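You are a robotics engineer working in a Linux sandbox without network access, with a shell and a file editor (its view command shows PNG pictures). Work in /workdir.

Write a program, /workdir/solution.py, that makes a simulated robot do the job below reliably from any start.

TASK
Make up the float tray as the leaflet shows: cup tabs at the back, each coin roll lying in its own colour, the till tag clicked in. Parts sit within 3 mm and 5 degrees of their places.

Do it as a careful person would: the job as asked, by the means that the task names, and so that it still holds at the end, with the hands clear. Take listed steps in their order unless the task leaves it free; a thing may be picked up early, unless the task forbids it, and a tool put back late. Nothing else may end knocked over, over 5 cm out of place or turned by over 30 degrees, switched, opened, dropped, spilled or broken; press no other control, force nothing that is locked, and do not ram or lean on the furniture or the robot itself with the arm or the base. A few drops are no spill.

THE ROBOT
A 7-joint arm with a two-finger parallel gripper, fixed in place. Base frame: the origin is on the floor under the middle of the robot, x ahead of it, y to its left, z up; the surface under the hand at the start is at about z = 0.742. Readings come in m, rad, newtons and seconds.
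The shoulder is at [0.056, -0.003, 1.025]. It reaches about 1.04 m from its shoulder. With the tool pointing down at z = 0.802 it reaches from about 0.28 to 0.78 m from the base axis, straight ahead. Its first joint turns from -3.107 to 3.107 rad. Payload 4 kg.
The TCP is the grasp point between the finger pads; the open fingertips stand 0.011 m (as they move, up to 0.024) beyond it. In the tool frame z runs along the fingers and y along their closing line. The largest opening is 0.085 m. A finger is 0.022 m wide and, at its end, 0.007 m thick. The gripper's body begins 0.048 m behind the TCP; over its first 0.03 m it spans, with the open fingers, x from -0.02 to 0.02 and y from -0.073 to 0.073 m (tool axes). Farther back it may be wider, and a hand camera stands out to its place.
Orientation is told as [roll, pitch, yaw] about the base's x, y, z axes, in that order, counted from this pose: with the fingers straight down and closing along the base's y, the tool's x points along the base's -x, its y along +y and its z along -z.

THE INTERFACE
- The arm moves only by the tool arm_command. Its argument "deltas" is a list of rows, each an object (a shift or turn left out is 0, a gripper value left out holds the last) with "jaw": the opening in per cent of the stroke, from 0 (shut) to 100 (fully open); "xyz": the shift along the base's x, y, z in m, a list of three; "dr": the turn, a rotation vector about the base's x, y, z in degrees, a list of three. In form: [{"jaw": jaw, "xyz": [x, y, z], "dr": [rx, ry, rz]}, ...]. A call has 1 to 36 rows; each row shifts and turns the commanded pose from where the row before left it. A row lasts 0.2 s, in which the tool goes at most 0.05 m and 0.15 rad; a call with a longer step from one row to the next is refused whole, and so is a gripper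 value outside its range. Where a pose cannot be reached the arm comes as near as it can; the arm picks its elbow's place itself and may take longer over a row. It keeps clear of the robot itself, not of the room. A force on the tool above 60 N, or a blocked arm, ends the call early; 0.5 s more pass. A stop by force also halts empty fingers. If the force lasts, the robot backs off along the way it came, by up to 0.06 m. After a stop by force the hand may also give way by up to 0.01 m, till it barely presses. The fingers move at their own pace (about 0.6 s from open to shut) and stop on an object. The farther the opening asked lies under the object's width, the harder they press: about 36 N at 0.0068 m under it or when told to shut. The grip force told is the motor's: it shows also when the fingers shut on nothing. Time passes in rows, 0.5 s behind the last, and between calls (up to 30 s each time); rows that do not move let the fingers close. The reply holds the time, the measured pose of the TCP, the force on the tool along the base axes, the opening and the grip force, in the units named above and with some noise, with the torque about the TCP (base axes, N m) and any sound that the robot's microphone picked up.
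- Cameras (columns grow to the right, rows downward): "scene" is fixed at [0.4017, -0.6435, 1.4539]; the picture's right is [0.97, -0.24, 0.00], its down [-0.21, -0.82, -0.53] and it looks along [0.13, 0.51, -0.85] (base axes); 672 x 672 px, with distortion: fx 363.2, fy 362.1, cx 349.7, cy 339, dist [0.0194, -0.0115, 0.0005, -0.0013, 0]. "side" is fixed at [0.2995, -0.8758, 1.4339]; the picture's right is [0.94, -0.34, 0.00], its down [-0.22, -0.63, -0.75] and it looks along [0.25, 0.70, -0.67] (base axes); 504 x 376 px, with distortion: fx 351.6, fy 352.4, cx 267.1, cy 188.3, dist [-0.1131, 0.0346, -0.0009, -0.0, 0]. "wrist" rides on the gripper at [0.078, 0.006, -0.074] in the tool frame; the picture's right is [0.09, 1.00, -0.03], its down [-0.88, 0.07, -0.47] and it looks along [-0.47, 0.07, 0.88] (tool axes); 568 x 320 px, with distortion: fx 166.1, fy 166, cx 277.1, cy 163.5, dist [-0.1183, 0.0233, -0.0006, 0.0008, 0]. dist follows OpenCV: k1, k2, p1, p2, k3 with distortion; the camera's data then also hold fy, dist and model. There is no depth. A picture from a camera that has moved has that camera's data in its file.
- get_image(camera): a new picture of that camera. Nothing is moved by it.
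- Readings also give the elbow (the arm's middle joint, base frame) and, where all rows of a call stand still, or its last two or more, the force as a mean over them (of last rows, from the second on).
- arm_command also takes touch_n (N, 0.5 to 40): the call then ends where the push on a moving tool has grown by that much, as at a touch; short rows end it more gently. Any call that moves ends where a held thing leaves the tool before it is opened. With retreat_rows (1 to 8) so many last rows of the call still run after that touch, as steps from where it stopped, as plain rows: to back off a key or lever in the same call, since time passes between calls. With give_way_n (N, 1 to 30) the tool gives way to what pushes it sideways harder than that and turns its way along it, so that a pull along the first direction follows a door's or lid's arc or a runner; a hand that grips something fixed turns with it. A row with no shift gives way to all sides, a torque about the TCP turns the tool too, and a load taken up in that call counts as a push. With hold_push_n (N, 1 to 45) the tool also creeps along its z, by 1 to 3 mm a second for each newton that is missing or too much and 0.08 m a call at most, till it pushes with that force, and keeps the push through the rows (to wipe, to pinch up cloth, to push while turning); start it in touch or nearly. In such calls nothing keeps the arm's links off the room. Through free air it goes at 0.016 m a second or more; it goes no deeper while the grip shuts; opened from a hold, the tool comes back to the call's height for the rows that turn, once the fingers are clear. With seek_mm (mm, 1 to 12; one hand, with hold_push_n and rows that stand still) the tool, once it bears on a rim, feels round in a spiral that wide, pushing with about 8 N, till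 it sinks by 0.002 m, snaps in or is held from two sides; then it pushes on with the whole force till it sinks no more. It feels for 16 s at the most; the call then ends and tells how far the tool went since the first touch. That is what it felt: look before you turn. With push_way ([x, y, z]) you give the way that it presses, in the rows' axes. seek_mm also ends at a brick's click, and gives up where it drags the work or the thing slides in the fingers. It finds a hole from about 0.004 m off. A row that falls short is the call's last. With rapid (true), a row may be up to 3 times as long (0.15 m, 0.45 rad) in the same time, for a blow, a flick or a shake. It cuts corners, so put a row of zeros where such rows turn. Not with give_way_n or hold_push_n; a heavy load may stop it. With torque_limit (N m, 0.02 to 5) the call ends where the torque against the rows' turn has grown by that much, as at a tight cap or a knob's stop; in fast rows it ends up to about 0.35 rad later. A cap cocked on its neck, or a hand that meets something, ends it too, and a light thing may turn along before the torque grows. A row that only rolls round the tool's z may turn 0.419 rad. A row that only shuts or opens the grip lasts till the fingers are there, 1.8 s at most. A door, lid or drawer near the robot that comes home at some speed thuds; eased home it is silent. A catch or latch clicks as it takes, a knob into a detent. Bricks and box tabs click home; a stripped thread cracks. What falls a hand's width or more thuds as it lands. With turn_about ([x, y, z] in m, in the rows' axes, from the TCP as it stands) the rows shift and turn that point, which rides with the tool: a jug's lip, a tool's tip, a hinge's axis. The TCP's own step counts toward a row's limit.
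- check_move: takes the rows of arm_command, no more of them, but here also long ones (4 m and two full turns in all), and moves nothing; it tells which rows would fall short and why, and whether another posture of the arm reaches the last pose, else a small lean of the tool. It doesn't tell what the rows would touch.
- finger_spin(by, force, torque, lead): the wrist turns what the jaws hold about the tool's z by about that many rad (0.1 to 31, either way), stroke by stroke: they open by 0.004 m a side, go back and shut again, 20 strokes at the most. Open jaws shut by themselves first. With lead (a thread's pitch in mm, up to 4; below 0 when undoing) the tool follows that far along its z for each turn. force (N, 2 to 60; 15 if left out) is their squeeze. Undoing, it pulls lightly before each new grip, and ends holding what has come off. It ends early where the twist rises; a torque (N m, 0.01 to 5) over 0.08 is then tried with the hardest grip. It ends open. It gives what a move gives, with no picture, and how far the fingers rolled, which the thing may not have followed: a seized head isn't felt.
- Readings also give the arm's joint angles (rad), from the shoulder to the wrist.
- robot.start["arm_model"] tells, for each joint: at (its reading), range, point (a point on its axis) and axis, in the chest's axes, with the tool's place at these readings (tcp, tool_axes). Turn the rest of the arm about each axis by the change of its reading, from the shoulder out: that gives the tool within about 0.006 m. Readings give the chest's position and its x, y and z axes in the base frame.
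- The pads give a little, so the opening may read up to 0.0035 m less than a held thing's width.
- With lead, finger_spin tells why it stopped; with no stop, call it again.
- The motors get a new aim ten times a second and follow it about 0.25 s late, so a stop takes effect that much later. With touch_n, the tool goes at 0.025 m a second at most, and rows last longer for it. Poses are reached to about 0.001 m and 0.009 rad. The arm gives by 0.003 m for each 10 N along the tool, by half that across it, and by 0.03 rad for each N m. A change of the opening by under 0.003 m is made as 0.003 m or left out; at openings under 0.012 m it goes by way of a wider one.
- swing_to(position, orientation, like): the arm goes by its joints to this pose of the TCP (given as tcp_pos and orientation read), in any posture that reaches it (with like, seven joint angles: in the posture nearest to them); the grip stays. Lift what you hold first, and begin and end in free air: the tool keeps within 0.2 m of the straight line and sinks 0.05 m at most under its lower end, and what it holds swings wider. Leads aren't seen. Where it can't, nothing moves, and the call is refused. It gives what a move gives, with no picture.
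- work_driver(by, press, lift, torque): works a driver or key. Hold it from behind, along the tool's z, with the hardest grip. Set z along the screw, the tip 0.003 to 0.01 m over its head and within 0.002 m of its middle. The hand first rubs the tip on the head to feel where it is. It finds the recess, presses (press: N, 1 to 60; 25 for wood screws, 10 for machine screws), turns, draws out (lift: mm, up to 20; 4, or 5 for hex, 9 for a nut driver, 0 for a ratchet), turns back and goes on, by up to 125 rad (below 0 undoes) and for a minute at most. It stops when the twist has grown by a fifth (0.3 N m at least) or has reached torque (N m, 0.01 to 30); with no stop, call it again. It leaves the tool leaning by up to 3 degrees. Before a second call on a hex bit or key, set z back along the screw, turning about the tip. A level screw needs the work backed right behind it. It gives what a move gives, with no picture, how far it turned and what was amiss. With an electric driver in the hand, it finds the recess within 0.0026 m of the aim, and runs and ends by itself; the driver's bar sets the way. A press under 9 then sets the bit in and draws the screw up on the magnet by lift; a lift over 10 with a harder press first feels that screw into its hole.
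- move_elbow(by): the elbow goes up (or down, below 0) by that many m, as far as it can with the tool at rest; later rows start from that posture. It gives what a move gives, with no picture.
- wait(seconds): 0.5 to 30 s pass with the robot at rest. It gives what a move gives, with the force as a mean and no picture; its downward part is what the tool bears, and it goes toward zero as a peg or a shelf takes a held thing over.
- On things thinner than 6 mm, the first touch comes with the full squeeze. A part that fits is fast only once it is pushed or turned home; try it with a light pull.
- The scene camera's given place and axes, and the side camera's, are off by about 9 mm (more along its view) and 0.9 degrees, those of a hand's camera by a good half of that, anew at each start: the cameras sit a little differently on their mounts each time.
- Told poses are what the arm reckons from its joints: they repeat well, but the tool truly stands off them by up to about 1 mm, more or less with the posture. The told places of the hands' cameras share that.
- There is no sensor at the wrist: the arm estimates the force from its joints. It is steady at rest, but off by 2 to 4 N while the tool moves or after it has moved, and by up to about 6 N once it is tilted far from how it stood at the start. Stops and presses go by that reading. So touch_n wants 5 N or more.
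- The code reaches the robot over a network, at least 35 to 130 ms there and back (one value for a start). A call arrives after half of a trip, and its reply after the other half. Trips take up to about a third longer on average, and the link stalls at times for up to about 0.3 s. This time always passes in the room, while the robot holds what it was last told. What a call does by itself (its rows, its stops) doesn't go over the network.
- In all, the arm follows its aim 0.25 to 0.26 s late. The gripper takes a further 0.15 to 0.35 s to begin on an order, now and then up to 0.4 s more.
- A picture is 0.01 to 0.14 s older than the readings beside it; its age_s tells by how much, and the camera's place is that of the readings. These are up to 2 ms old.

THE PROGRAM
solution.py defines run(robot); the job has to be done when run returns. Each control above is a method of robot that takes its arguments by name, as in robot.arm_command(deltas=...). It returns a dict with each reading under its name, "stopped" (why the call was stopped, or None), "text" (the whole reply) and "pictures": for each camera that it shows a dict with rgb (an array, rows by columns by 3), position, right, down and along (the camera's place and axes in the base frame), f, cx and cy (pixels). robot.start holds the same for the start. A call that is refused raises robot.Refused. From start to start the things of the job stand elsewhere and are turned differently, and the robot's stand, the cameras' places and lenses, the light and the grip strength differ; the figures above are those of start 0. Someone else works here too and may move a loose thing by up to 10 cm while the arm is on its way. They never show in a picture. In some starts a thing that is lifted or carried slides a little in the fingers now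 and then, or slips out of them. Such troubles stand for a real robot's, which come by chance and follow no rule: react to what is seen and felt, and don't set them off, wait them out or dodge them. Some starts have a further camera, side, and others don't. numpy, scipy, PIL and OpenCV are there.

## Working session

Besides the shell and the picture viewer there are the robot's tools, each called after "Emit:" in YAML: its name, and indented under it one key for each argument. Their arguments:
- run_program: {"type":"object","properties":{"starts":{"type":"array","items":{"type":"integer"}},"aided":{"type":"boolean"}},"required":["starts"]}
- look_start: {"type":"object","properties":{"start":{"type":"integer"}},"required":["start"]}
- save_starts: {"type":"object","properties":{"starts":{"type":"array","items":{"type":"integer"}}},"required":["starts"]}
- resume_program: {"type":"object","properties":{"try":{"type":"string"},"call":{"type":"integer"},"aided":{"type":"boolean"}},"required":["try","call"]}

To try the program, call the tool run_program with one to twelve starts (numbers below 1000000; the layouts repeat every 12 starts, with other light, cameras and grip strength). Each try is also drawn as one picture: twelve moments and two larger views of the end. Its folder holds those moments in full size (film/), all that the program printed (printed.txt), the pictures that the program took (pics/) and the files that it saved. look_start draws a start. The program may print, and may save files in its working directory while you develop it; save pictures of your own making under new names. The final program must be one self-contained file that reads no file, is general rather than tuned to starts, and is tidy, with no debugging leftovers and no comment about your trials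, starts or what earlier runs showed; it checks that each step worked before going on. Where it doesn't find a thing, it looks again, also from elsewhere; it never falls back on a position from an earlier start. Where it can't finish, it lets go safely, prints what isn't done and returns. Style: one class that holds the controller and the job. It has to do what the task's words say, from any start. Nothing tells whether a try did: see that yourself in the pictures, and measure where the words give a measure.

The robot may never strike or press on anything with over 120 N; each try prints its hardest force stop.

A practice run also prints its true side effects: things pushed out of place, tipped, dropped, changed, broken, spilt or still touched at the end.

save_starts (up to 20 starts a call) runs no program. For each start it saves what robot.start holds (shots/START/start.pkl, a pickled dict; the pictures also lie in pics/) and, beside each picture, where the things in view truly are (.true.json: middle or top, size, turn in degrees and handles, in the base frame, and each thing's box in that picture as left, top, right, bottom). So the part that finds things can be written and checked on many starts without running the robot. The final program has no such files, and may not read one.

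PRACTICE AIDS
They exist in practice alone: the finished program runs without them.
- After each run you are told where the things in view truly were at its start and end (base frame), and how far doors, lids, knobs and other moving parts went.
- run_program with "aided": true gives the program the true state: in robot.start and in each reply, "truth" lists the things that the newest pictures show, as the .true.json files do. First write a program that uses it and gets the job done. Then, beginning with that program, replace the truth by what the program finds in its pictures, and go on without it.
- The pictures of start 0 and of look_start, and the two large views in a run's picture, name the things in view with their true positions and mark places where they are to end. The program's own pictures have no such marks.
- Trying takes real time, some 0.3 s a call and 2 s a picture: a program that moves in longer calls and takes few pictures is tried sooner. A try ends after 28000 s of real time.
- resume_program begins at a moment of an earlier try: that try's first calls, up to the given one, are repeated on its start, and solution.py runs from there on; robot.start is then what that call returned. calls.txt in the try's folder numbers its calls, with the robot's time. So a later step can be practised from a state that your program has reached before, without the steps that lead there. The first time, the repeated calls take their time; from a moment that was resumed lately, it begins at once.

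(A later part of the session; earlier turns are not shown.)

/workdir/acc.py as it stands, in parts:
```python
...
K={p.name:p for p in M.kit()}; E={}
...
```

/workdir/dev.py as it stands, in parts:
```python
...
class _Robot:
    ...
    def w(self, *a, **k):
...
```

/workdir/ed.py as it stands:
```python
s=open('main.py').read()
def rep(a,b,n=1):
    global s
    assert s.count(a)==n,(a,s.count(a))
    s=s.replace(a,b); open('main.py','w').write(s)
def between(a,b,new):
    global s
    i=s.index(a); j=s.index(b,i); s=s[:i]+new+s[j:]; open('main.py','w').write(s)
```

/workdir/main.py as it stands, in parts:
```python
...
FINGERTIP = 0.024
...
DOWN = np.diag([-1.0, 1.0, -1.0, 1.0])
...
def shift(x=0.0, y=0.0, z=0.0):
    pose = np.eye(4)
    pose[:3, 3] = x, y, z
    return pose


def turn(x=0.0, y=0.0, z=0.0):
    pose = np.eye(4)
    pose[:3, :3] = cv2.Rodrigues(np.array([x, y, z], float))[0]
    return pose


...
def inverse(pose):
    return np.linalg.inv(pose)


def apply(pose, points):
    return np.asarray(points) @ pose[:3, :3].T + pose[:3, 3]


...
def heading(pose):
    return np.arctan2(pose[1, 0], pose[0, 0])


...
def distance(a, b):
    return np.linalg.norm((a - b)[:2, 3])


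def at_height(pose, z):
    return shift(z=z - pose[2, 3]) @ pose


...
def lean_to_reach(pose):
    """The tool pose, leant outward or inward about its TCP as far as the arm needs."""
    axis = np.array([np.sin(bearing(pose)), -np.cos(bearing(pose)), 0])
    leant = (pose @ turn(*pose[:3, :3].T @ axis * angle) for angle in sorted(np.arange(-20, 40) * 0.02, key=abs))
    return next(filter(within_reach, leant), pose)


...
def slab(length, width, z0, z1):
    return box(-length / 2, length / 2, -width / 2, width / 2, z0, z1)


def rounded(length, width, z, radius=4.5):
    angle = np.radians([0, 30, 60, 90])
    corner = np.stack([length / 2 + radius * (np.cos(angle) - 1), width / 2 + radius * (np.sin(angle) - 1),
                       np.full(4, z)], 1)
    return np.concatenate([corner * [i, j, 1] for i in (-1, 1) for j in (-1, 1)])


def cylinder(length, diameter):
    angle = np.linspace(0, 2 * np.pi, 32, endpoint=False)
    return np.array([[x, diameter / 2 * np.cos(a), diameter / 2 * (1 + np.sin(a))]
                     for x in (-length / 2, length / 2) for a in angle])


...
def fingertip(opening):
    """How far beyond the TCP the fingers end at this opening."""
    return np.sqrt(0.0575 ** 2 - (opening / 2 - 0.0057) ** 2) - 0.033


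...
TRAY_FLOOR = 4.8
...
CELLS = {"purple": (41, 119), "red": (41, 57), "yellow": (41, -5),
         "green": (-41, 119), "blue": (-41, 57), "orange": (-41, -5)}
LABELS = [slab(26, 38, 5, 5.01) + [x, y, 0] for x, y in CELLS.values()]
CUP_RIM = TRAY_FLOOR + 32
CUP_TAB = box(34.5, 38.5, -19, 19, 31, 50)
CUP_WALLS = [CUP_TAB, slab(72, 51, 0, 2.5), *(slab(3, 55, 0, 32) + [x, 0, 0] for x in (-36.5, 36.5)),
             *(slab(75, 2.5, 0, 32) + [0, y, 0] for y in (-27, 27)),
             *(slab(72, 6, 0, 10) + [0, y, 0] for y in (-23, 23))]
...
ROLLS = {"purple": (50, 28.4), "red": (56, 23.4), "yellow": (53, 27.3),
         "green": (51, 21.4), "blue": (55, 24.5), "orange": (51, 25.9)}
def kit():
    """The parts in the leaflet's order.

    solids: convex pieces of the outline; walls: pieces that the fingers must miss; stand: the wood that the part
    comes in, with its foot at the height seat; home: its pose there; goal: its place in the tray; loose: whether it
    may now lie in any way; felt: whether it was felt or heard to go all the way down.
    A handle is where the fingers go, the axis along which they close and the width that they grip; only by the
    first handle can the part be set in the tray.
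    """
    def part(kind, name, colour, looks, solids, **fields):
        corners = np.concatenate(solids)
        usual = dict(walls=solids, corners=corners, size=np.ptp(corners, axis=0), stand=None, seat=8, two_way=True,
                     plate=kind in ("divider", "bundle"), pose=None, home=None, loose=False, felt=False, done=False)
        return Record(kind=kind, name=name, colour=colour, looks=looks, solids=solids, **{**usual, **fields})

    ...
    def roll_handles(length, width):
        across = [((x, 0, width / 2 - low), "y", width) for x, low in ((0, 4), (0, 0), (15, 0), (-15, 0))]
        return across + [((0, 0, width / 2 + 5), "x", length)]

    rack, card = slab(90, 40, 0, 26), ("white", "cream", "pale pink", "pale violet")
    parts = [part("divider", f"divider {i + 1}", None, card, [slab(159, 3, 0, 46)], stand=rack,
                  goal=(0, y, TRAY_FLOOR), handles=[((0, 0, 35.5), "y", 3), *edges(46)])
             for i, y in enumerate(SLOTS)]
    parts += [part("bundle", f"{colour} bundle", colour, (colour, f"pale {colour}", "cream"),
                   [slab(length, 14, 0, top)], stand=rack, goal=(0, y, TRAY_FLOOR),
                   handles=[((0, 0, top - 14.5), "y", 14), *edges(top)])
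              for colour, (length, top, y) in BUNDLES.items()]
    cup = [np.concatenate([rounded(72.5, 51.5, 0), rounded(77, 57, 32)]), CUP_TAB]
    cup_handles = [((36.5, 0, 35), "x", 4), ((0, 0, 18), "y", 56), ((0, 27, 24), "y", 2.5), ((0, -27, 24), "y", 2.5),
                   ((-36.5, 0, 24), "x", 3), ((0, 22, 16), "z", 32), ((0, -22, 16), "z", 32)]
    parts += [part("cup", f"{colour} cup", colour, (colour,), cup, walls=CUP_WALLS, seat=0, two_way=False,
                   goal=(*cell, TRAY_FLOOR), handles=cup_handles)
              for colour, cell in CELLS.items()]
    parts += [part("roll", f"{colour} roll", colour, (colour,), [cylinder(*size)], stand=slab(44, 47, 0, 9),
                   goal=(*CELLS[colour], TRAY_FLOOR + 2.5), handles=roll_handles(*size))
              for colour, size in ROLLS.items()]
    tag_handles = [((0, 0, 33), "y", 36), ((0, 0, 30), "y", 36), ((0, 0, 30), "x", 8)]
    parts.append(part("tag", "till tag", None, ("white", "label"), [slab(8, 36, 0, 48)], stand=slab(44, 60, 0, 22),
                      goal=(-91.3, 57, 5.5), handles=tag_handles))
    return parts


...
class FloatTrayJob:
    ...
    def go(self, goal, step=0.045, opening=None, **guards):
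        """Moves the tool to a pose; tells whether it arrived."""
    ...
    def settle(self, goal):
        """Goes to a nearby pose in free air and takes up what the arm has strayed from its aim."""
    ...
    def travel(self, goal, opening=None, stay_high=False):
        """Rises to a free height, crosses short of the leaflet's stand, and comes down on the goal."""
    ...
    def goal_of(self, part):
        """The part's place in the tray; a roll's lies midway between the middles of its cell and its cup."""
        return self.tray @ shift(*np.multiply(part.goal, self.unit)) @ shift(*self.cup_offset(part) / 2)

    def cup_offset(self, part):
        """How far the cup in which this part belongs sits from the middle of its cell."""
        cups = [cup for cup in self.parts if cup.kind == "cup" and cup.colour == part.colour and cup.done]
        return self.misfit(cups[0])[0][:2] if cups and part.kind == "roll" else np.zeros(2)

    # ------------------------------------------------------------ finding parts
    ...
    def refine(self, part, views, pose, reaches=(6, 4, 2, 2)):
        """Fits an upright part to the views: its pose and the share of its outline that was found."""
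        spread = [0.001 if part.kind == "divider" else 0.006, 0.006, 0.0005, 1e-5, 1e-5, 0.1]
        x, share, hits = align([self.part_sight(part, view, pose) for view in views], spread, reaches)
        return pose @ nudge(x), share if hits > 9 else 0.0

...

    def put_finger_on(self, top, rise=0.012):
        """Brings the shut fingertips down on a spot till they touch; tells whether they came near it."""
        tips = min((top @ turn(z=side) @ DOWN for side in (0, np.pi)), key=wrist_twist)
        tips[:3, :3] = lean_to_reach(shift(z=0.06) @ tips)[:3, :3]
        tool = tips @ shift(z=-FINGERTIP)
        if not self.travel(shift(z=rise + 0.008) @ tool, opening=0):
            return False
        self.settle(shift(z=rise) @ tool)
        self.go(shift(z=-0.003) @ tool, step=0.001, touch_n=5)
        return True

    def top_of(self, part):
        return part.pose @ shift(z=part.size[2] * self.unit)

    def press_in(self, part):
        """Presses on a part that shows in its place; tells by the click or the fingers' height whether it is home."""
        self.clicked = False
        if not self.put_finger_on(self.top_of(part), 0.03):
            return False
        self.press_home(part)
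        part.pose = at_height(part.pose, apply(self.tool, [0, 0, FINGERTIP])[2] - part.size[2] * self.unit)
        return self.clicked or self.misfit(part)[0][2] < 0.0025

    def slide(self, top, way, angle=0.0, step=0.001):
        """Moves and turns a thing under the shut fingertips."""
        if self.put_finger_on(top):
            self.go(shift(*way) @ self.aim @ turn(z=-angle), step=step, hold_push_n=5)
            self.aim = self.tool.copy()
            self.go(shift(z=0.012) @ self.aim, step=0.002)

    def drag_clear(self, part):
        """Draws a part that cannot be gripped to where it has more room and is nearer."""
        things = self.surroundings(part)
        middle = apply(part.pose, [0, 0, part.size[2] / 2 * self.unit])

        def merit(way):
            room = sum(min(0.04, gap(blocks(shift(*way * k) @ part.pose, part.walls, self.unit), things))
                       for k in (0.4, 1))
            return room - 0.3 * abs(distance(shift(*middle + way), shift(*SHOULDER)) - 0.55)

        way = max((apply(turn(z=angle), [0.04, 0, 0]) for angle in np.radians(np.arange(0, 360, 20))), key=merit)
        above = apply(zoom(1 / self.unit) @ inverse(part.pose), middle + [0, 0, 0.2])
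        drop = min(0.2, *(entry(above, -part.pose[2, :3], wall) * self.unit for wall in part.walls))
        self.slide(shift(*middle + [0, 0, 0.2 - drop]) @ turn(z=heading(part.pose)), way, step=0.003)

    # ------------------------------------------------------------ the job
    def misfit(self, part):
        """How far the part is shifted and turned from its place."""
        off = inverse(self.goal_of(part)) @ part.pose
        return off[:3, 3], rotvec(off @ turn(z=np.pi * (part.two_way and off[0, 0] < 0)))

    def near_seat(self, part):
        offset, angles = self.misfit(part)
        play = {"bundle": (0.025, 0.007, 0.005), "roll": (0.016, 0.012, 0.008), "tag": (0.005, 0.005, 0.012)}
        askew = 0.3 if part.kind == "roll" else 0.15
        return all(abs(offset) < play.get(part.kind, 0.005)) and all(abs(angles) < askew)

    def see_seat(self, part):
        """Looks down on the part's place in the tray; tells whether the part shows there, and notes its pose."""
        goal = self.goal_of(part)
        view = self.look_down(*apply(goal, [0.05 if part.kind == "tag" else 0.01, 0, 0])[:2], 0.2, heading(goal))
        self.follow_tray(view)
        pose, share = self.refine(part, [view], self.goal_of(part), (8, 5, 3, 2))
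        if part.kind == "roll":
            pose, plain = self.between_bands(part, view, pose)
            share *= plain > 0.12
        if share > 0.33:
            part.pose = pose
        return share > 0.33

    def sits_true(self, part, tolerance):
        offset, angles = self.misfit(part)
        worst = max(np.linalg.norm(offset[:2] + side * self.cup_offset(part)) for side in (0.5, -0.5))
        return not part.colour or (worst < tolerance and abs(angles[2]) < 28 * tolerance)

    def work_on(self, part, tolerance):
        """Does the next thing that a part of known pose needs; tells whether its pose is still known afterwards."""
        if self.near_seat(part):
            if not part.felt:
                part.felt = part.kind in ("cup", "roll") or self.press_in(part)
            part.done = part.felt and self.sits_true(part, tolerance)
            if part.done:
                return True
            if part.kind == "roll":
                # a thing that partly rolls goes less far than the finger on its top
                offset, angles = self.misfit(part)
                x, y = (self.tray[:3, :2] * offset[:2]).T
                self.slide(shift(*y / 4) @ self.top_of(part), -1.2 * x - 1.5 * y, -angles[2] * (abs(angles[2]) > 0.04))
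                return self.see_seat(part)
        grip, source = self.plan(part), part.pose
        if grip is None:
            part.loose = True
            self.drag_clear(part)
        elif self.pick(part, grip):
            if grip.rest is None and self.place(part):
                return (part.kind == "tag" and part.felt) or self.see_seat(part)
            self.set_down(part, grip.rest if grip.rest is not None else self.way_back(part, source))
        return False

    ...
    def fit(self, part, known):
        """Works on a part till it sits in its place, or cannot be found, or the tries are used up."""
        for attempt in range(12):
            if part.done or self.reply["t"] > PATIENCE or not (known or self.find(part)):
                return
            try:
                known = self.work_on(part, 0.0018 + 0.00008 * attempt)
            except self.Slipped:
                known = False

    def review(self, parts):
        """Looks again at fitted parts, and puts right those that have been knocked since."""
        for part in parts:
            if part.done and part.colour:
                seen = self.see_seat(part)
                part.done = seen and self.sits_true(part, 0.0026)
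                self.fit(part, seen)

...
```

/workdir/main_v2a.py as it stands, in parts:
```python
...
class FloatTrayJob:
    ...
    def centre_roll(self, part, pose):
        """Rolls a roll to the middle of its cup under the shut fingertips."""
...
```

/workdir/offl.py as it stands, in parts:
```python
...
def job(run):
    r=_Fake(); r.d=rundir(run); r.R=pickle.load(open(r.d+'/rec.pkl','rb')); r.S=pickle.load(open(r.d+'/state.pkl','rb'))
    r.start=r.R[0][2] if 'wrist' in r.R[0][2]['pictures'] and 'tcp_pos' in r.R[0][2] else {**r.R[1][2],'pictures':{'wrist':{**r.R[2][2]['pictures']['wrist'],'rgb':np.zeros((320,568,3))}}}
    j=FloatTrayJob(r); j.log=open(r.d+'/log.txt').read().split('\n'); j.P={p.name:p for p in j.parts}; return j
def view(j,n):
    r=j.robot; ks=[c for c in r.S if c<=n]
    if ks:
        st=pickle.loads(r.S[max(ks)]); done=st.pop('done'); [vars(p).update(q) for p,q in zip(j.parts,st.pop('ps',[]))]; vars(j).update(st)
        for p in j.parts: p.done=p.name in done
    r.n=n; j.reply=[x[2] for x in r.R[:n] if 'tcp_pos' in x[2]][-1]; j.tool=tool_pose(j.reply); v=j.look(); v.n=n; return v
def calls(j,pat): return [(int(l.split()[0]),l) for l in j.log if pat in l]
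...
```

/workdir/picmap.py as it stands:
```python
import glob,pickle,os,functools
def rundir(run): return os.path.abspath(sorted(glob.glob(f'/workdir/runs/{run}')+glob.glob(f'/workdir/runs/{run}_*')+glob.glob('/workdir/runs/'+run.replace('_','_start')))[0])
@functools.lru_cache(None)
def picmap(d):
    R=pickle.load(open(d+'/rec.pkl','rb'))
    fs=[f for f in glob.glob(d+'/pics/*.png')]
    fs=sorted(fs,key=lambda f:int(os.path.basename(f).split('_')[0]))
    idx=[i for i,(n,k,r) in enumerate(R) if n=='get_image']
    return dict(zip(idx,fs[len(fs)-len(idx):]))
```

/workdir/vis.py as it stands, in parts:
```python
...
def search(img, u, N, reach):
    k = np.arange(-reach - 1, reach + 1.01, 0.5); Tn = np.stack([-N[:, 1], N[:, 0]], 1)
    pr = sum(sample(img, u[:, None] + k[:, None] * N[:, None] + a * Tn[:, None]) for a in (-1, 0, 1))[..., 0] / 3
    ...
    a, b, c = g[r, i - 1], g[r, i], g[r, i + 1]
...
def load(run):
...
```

```bash
cd /workdir; cat > cu.py <<'E'
import glob,re,sys,numpy as np
np.set_printoptions(precision=1,suppress=True,linewidth=200)
for d in sorted(glob.glob(f'runs/{sys.argv[1]}_*')):
    L=open(d+'/log.txt').read().split('\n'); A=[l for l in L if 'AUDIT' in l][0]; print(d[5:],A.split('|')[0].split('AUDIT')[1])
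    for c in 'purple red yellow green blue orange'.split():
        W=np.array([l.split('WIG')[1].split()[3:] for l in L if 'WIG '+c in l],float)
        seq=np.r_[W[:1,14:16]-W[:1,6:8],W[:,14:16]]
        if np.ptp(seq,axis=0).max()>1.8: print('  ',c[:3],'u',seq[:,0],'v',seq[:,1],'truth',re.search(c[:3]+r'C (\S+ \S+)',A)[1],' strokes u',W[:,0],'v',W[:,1])
E
python3 cu.py 018
```

```text
018_start0  tray off [ 0.1899 -0.5028] 
   gre u [-0.7 -0.9 -0.5 -0.7 -0.7 -0.9] v [ 0.6  0.8  0.6  0.5 -1.5 -0.8] truth -0.5 -0.5  strokes u [-0.4  0.1  4.  -2.2  0.9] v [ 3.5 -2.6  3.8 -1.6  4.3]
018_start1  tray off [ 0.2845 -0.9615] 
   blu u [ 0.1 -2.4  0.6  0.4  0.   0.3] v [-0.3 -0.4 -0.1 -0.5 -0.2 -0.4] truth 0.6 0.8  strokes u [ 1.8  1.5 -1.9 -0.3  2.5] v [-2.3  2.2  2.1 -3.1  1.6]
018_start110  tray off [-0.1846  0.6366] 
   pur u [ 1.1  0.1  0.2 -1.2 -0.7 -1.3] v [ 0.9 -0.2  0.9  1.4  1.2  0.6] truth -1.8 0.4  strokes u [-0.7  0.3 -2.1  2.2 -2. ] v [-1.8  2.7  1.9 -3.2 -1.6]
   red u [-0.1 -0.4 -1.9  0.5 -0.8 -1.5] v [ 0.5 -1.7  0.3 -1.7 -0.2 -1.2] truth -1.4 -0.8  strokes u [ 0.1 -2.2  3.1 -2.  -0.1] v [-2.5  3.1 -1.8  1.9 -1.6]
   yel u [ 0.1  0.7 -2.8  1.3 -1.2 -1.5] v [1.4 2.2 2.4 2.2 0.2 1.3] truth -1.9 1.0  strokes u [-1.1 -1.2  2.  -2.2  0.3] v [ 6.1  3.4  1.  -1.4  3.2]
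   gre u [ 0.8 -1.4 -2.4 -0.  -2.5 -0.4] v [ 0.1  2.   0.1  2.2 -0.3  1.2] truth 0.5 1.5  strokes u [-1.7 -0.6  2.5 -2.4  2.3] v [ 1.7 -1.8  2.8 -3.2  3.1]
   blu u [-0.8 -0.9 -2.  -2.2 -2.1 -0.7] v [ 0.9 -1.2  0.7 -0.2 -0.1 -0.2] truth 0.1 -0.9  strokes u [-0.2 -3.5  0.8  1.2  2.2] v [-3.3  2.8 -2.6 -1.5 -1.9]
018_start111  tray off [0.8096 0.5633] 
018_start3  tray off [ 0.2587 -0.0401] 
   red u [-0.5 -0.3  0.2 -1.2  0.4  0.4] v [ 0.8  2.1  0.4 -0.3  1.6  0.1] truth 0.7 0.1  strokes u [-1.2  3.  -1.8  1.1 -1.9] v [-3.   0.9  1.  -2.1  1.4]
   ora u [ 0.1  0.2  0.1  0.2 -4.3  1.4] v [1.4 1.  0.7 0.9 0.9 0.9] truth 1.4 -0.1  strokes u [ 0.4 -1.1  2.8  1.2  1.6] v [-4.1 -2.4  1.3 -2.2 -2.2]
018_start8  tray off [ 0.6051 -0.203 ] 
   red u [ 0.1 -0.1 -0.4  0.2 -0.7 -1.3] v [ 0.4  0.2  0.1  0.3 -1.4 -0.3] truth -2.2 -0.9  strokes u [-0.9  1.8 -0.2  0.   2.1] v [-1.5  1.9  1.7 -2.6  5.7]
```

```bash
cd /workdir && cat offl.py | head -40; cat > bias.py <<'E'
import glob,re,sys,pickle,numpy as np
from main import *
np.set_printoptions(precision=1,suppress=True,linewidth=200); ALL=[]
for d in sum((sorted(glob.glob(f'runs/{r}_*')) for r in sys.argv[1:]),[]):
    A=[l for l in open(d+'/log.txt') if 'AUDIT' in l]
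    if not A: continue
    S=pickle.load(open(d+'/state.pkl','rb')); st=pickle.loads(S[max(S)]); K=kit(); L=open(d+'/log.txt').read().split('\n'); E=np.full((16,2),np.nan)
    for i,(p,q) in enumerate(zip(K[3:19],st['ps'][3:19])):
        m=re.search(p.colour[:3]+p.kind[0].upper()+r' (\S+) (\S+)',A[0])
        if not m or p.name not in st['done']: continue
        mine=((inverse(st['tray'])@q['pose'])[:2,3]-np.array(p.goal[:2])*st['unit'])*1000
        W=[l for l in L if 'WIG '+p.colour+' ' in l]
        if W: w=np.array(W[-1].split('WIG')[1].split()[3:],float); mine=w[11:13] if p.kind=='roll' else w[14:16]
        e=np.array([float(m[1]),float(m[2])])-mine
        if np.abs(e).max()<4: E[i]=e
    ALL.append(E); print(d[5:],'%.3f'%(st['unit']*1000),A[0].split('|')[0].split('off')[1],'B',np.nanmean(E[:4],0),'C',np.nanmean(E[4:10],0),'R',np.nanmean(E[10:],0))
ALL=np.array(ALL); print(np.nanmean(ALL,0).T); print(np.nanstd(ALL,0).T); X=ALL[:,10:]-ALL[:,4:10]; print('roll-cup',np.nanmean(X,0).T,np.nanstd(X,0).T,sep='\n')
E
python3 -W ignore bias.py 014 015 017 018
```

```text
# offline access to a run's views: j=job(run); v=view(j,n)
import pickle,cv2,numpy as np,importlib
import os
if os.path.exists("v/m.png"): os.remove("v/m.png")
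from picmap import *
from main import *
class _Fake:
    class Refused(Exception): pass
    def get_image(s,camera):
        rep=s.R[s.n][2]
        for c,p in rep['pictures'].items(): p['rgb']=cv2.imread(picmap(s.d)[s.n])[...,::-1].copy()
        return rep
def job(run):
    r=_Fake(); r.d=rundir(run); r.R=pickle.load(open(r.d+'/rec.pkl','rb')); r.S=pickle.load(open(r.d+'/state.pkl','rb'))
    r.start=r.R[0][2] if 'wrist' in r.R[0][2]['pictures'] and 'tcp_pos' in r.R[0][2] else {**r.R[1][2],'pictures':{'wrist':{**r.R[2][2]['pictures']['wrist'],'rgb':np.zeros((320,568,3))}}}
    j=FloatTrayJob(r); j.log=open(r.d+'/log.txt').read().split('\n'); j.P={p.name:p for p in j.parts}; return j
def view(j,n):
    r=j.robot; ks=[c for c in r.S if c<=n]
    if ks:
        st=pickle.loads(r.S[max(ks)]); done=st.pop('done'); [vars(p).update(q) for p,q in zip(j.parts,st.pop('ps',[]))]; vars(j).update(st)
        for p in j.parts: p.done=p.name in done
    r.n=n; j.reply=[x[2] for x in r.R[:n] if 'tcp_pos' in x[2]][-1]; j.tool=tool_pose(j.reply); v=j.look(); v.n=n; return v
def calls(j,pat): return [(int(l.split()[0]),l) for l in j.log if pat in l]
def save(ims,cols,sc=1):
    ims=[cv2.resize(np.clip(i if i.ndim==3 else np.dstack([i]*3),0,1).astype(np.float32),None,fx=sc,fy=sc) for i in ims]
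    while len(ims)%cols: ims.append(ims[0]*0)
    cv2.imwrite('v/m.png',(np.vstack([np.hstack(ims[i:i+cols]) for i in range(0,len(ims),cols)])[...,::-1]*255).astype(np.uint8))
014_start0 1.025  [ 0.0911 -0.7693]  B [-0.3  0.3] C [-0.   0.5] R [-0.4  0.2]
014_start1 0.982  [ 0.0404 -0.3945]  B [-0.1  1.1] C [0.1 0.7] R [0.  0.3]
014_start3 1.069  [  1.6371 -11.7517]  B [nan nan] C [nan nan] R [nan nan]
014_start4 0.990  [0.2665 0.0825]  B [-0.3  0.3] C [-0.2  0.4] R [-0.4 -0.5]
014_start5 1.075  [ 0.1374 -0.0671]  B [-0.9  0.4] C [-0.5 -0.2] R [-0.4  0.1]
014_start8 0.919  [ 0.7341 -0.5969]  B [-0.7  0.4] C [-0.4  0.9] R [-0.7  0.7]
015_start10 1.052  [-0.0723 -0.9085]  B [0.6 0.2] C [nan nan] R [nan nan]
015_start2 1.066  [-0.2481  0.0593]  B [ 0.5 -0.6] C [0.6 0. ] R [-0.3 -0.2]
015_start6 1.070  [-0.4199 -1.2471]  B [-0.1 -0.6] C [0.6 0.3] R [0.4 0.7]
015_start7 1.005  [ 0.175  -0.5332]  B [ 0.5 -0.2] C [1.  0.3] R [-0.4  1. ]
017_start0 1.025  [ 0.1552 -0.6794]  B [nan nan] C [0.2 0.6] R [0.  0.4]
017_start1 0.978  [ 0.0658 -0.9961]  B [nan nan] C [-0.   0.8] R [0.2 0.8]
017_start110 1.068  [0.1139 0.9193]  B [nan nan] C [ 0.  -0.7] R [-0.3 -0.7]
017_start111 1.071  [0.9154 0.5618]  B [nan nan] C [-0.5  0.4] R [-0.8  0.7]
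017_start2 1.066  [0.112  0.2697]  B [nan nan] C [-0.1 -0.1] R [-0.5 -0.1]
017_start3 1.071  [0.3777 0.0164]  B [nan nan] C [ 0.2 -0. ] R [-0.5 -0.2]
018_start0 1.026  [ 0.1899 -0.5028]  B [-0.3 -0. ] C [-0.   0.1] R [0.1 0.4]
018_start1 0.976  [ 0.2845 -0.9615]  B [0.4 0.4] C [-0.   0.7] R [-0.   0.6]
018_start110 1.066  [-0.1846  0.6366]  B [ 0.6 -0.5] C [ 0.1 -0.2] R [-0.1 -0.3]
018_start111 1.069  [0.8096 0.5633]  B [-0.1  0.3] C [-0.2  0.3] R [-0.7  0.1]
018_start3 1.072  [ 0.2587 -0.0401]  B [-2.1 -0.4] C [-0.2 -0.3] R [-0.7  0.1]
018_start8 0.923  [ 0.6051 -0.203 ]  B [-0.7  0.4] C [-0.6  0.1] R [-0.5  0.2]
[[-0.3  0.1 -0.2  nan  0.2  0.1 -0.3 -0.   0.   0.1 -0.3 -0.5 -0.3 -0.1 -0.3 -0.3]
 [ 0.1  0.4  0.   nan  0.1  0.   0.3  0.7  0.3 -0.   0.3  0.3  0.   0.3  0.2  0.2]]
[[0.8 0.5 0.5 nan 0.5 0.7 0.5 0.6 0.5 0.6 0.5 0.4 0.6 0.6 0.5 0.5]
 [0.6 0.5 0.7 nan 0.5 0.6 0.8 0.6 0.7 0.6 0.5 0.3 0.6 0.6 1.1 0.5]]
roll-cup
[[-0.6 -0.6  0.1 -0.1 -0.3 -0.4]
 [ 0.1  0.3 -0.3 -0.4 -0.1  0.3]]
[[0.7 0.6 0.6 0.5 0.5 0.7]
 [0.5 0.6 0.8 0.6 0.8 0.7]]
```

```bash
cd /workdir && cat > tcup.py <<'E'
import warnings; warnings.simplefilter('ignore')
from offl import *
from multiprocessing import Pool
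np.set_printoptions(precision=2,suppress=True,linewidth=200)
V=[(8,5,3,2),(4,3,2),(3,2,2),(3,2)]
def one(run):
    j=job(run); out=[]
    for c in CELLS:
        cup=j.P[c+' cup']; seq=[]
        for n,l in calls(j,'WIG '+c):
            v=view(j,n); g=j.goal_of(cup); row=[]
            for r in V:
                p,sh=j.refine(cup,[v],g,r); row.append([*(inverse(g)@p)[:2,3]*1000,sh])
            seq.append(row)
        seq=np.array(seq); out.append(np.concatenate([seq[...,:2]-np.median(seq[...,:2],0),seq[...,2:]],-1))
    o=np.concatenate(out); return run+' '+' | '.join('sd %s max %.1f sh %.2f'%(o[:,k,:2].std(0),np.abs(o[:,k,:2]).max(),o[:,k,2].min()) for k in range(len(V)))
print('\n'.join(Pool(2).map(one,['018_0','018_1','018_3','018_8','018_111','018_110','017_1','017_2'])))
E
OMP_NUM_THREADS=1 python3 tcup.py
```

```text
018_0 sd [0.17 0.52] max 2.0 sh 0.57 | sd [0.17 0.52] max 2.0 sh 0.58 | sd [0.17 0.53] max 2.1 sh 0.58 | sd [0.18 0.52] max 2.0 sh 0.56
018_1 sd [0.51 0.11] max 2.7 sh 0.53 | sd [0.51 0.12] max 2.7 sh 0.49 | sd [0.49 0.12] max 2.6 sh 0.54 | sd [0.43 0.13] max 2.3 sh 0.51
018_3 sd [0.91 0.43] max 4.5 sh 0.43 | sd [0.48 0.26] max 1.5 sh 0.43 | sd [0.45 0.35] max 1.6 sh 0.45 | sd [0.45 0.35] max 1.6 sh 0.43
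018_8 sd [0.34 0.39] max 1.6 sh 0.46 | sd [0.33 0.37] max 1.3 sh 0.49 | sd [0.33 0.36] max 1.3 sh 0.55 | sd [0.35 0.33] max 1.2 sh 0.52
018_111 sd [0.31 0.16] max 0.7 sh 0.56 | sd [0.29 0.13] max 0.7 sh 0.58 | sd [0.27 0.26] max 1.2 sh 0.51 | sd [0.28 0.19] max 0.8 sh 0.48
018_110 sd [0.93 0.77] max 2.5 sh 0.69 | sd [0.94 0.77] max 2.4 sh 0.68 | sd [0.92 0.76] max 2.5 sh 0.69 | sd [0.92 0.76] max 2.6 sh 0.68
017_1 sd [0.11 0.12] max 0.3 sh 0.58 | sd [0.1  0.13] max 0.3 sh 0.56 | sd [0.12 0.13] max 0.3 sh 0.58 | sd [0.1  0.13] max 0.3 sh 0.57
017_2 sd [0.39 0.17] max 0.9 sh 0.62 | sd [0.39 0.16] max 0.9 sh 0.62 | sd [0.39 0.15] max 0.8 sh 0.60 | sd [0.36 0.16] max 0.9 sh 0.58
```

```bash
cd /workdir && python3 - <<'E'
from ed import *
rep('''    may now lie in any way; felt: whether it was felt or heard to go all the way down.
''','''    may now lie in any way; felt: whether it was felt or heard to go all the way down; cup: the one it belongs in.
''')
rep('''                     plate=kind in ("divider", "bundle"), pose=None, home=None, loose=False, felt=False, done=False)
''','''                     plate=kind in ("divider", "bundle"), cup=None, pose=None, home=None, loose=False, felt=False,
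                     done=False)
''')
between('''    parts += [part("cup", f"{colour} cup"''','''    tag_handles =''','''    cups = [part("cup", f"{colour} cup", colour, (colour,), cup_shape, walls=CUP_WALLS, seat=0, two_way=False,
                 goal=(*cell, TRAY_FLOOR), handles=cup_handles)
            for colour, cell in CELLS.items()]
    parts += cups
    parts += [part("roll", f"{cup.colour} roll", cup.colour, cup.looks, [cylinder(*ROLLS[cup.colour])], cup=cup,
                   stand=slab(44, 47, 0, 9), goal=(*cup.goal[:2], TRAY_FLOOR + 2.5),
                   handles=roll_handles(*ROLLS[cup.colour]))
              for cup in cups]
''')
rep("    cup = [np.concatenate([rounded(72.5","    cup_shape = [np.concatenate([rounded(72.5")
rep('''        cups = [cup for cup in self.parts if cup.kind == "cup" and cup.colour == part.colour and cup.done]
        return self.misfit(cups[0])[0][:2] if cups and part.kind == "roll" else np.zeros(2)
''','''        return self.misfit(part.cup)[0][:2] if part.cup and part.cup.done else np.zeros(2)
''')
between('''    def put_finger_on(''','''    def top_of(''','''    def put_fingers_on(self, top, rise=0.012, opening=0.0):
        """Brings the fingertips down on a spot till they touch; tells whether they came near it."""
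        tips = min((top @ turn(z=side) @ DOWN for side in (0, np.pi)), key=wrist_twist)
        tips[:3, :3] = lean_to_reach(shift(z=0.06) @ tips)[:3, :3]
        tool = tips @ shift(z=-fingertip(opening))
        if not self.travel(shift(z=rise + 0.008) @ tool, opening):
            return False
        self.settle(shift(z=rise) @ tool)
        self.go(shift(z=-0.004) @ tool, step=0.001, touch_n=5)
        return True

''')
between('''    def top_of(''','''    def press_in(''','')
rep("if not self.put_finger_on(self.top_of(part), 0.03):","if not self.put_fingers_on(part.pose @ shift(z=part.size[2] * self.unit), 0.03):")
between('''    def slide(self''','''    def drag_clear(''','''    def centre_roll(self, part):
        """Sets the fingertips astride a roll in its cup and slides it to its place, making up for the arm's give."""
        offset, angles = self.misfit(part)
        way, cup = -offset[:2], self.cup_offset(part)
        in_cup, width = offset[:2] - cup / 2, part.size[2] * self.unit
        if np.linalg.norm(in_cup) < 0.7 * np.linalg.norm(cup):
            # a cup that has slid along with its roll is brought back with it
            way = way / 2 - 0.75 * cup
        room = CUP_MOUTH * self.unit - 2 * (abs(in_cup[1]) + 0.0132)
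        opening = min(0.8 * width, room) * (room > 0.013)
        if not self.put_fingers_on(part.pose @ shift(z=(width + np.sqrt(width ** 2 - opening ** 2)) / 2), 0.012, opening):
            return
        goal = shift(*self.tray[:3, :2] @ way) @ self.tool @ turn(z=angles[2])
        self.go(shift(z=-0.002) @ self.aim, step=0.001)
        for _ in range(3):
            aim = shift(*(goal - self.tool)[:2, 3]) @ self.aim @ turn(z=heading(inverse(self.tool) @ goal))
            if not self.go(aim, step=0.0007, touch_n=25) or distance(goal, self.tool) < 0.0004:
                break
        self.go(self.tool, step=0.001)
        self.go(shift(z=0.014) @ self.aim, step=0.003)

''')
rep('''        self.slide(shift(*middle + [0, 0, 0.2 - drop]) @ turn(z=heading(part.pose)), way, step=0.003)
''','''        if self.put_fingers_on(shift(*middle + [0, 0, 0.2 - drop]) @ turn(z=heading(part.pose))):
            self.go(shift(*way) @ self.aim, step=0.003, hold_push_n=5)
            self.lift_off()
''')
rep('''        part.pose = at_height(part.pose, apply(self.tool, [0, 0, FINGERTIP])[2] - part.size[2] * self.unit)
''','''        part.pose = at_height(part.pose, apply(self.tool, [0, 0, FINGERTIP])[2] - part.size[2] * self.unit)
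        self.lift_off()
''')
rep('''    def press_in(self''','''    def lift_off(self):
        """Ends a push, in which the arm has moved its aim by itself."""
        self.aim = self.tool.copy()
        self.go(shift(z=0.012) @ self.aim, step=0.002)
        self.aim = self.tool.copy()

    def press_in(self''')
rep('''CUP_RIM = TRAY_FLOOR + 32
''','''CUP_RIM = TRAY_FLOOR + 32
CUP_MOUTH = 52
''')
rep('''        if share > 0.33:
            part.pose = pose
        return share > 0.33
''','''        if share <= 0.33:
            return False
        part.pose = pose
        if part.cup:
            pose, share = self.refine(part.cup, [view], self.goal_of(part.cup), (4, 3, 2))
            part.cup.pose = pose if share > 0.4 else part.cup.pose
        return True
''')
rep('''        offset, angles = self.misfit(part)
        worst = max(np.linalg.norm(offset[:2] + side * self.cup_offset(part)) for side in (0.5, -0.5))
''','''        """Whether the part is close enough to its place; a roll has to suit both its cell and its cup."""
        (offset, angles), cup = self.misfit(part), self.cup_offset(part)
        worst = np.linalg.norm([offset[:2] + cup / 2, offset[:2] - cup / 2, 0.7 * cup], axis=1).max()
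''')
between('''                # a thing that partly rolls''','''                return self.see_seat(part)
        grip, source''','''                self.centre_roll(part)
''')
rep("known = self.work_on(part, 0.0018 + 0.00008 * attempt)","known = self.work_on(part, (0.0014 if part.cup else 0.0018) + 0.0001 * attempt)")
rep("self.sits_true(part, 0.0026)","self.sits_true(part, 0.0024)")
E
awk 'length>120{print FNR": "$0}' main.py; grep -n "top_of\|put_finger_on\|\.slide(" main.py
```

```text
1448:         if not self.put_fingers_on(part.pose @ shift(z=(width + np.sqrt(width ** 2 - opening ** 2)) / 2), 0.012, opening):
```

```bash
cd /workdir && cat mk.sh && wc -l main.py && awk 'length>120{print FILENAME": "FNR}' main.py
```

```text
cat main.py dev.py $@ > solution.py && python3 -c "import solution"
1596 main.py
main.py: 1448
```

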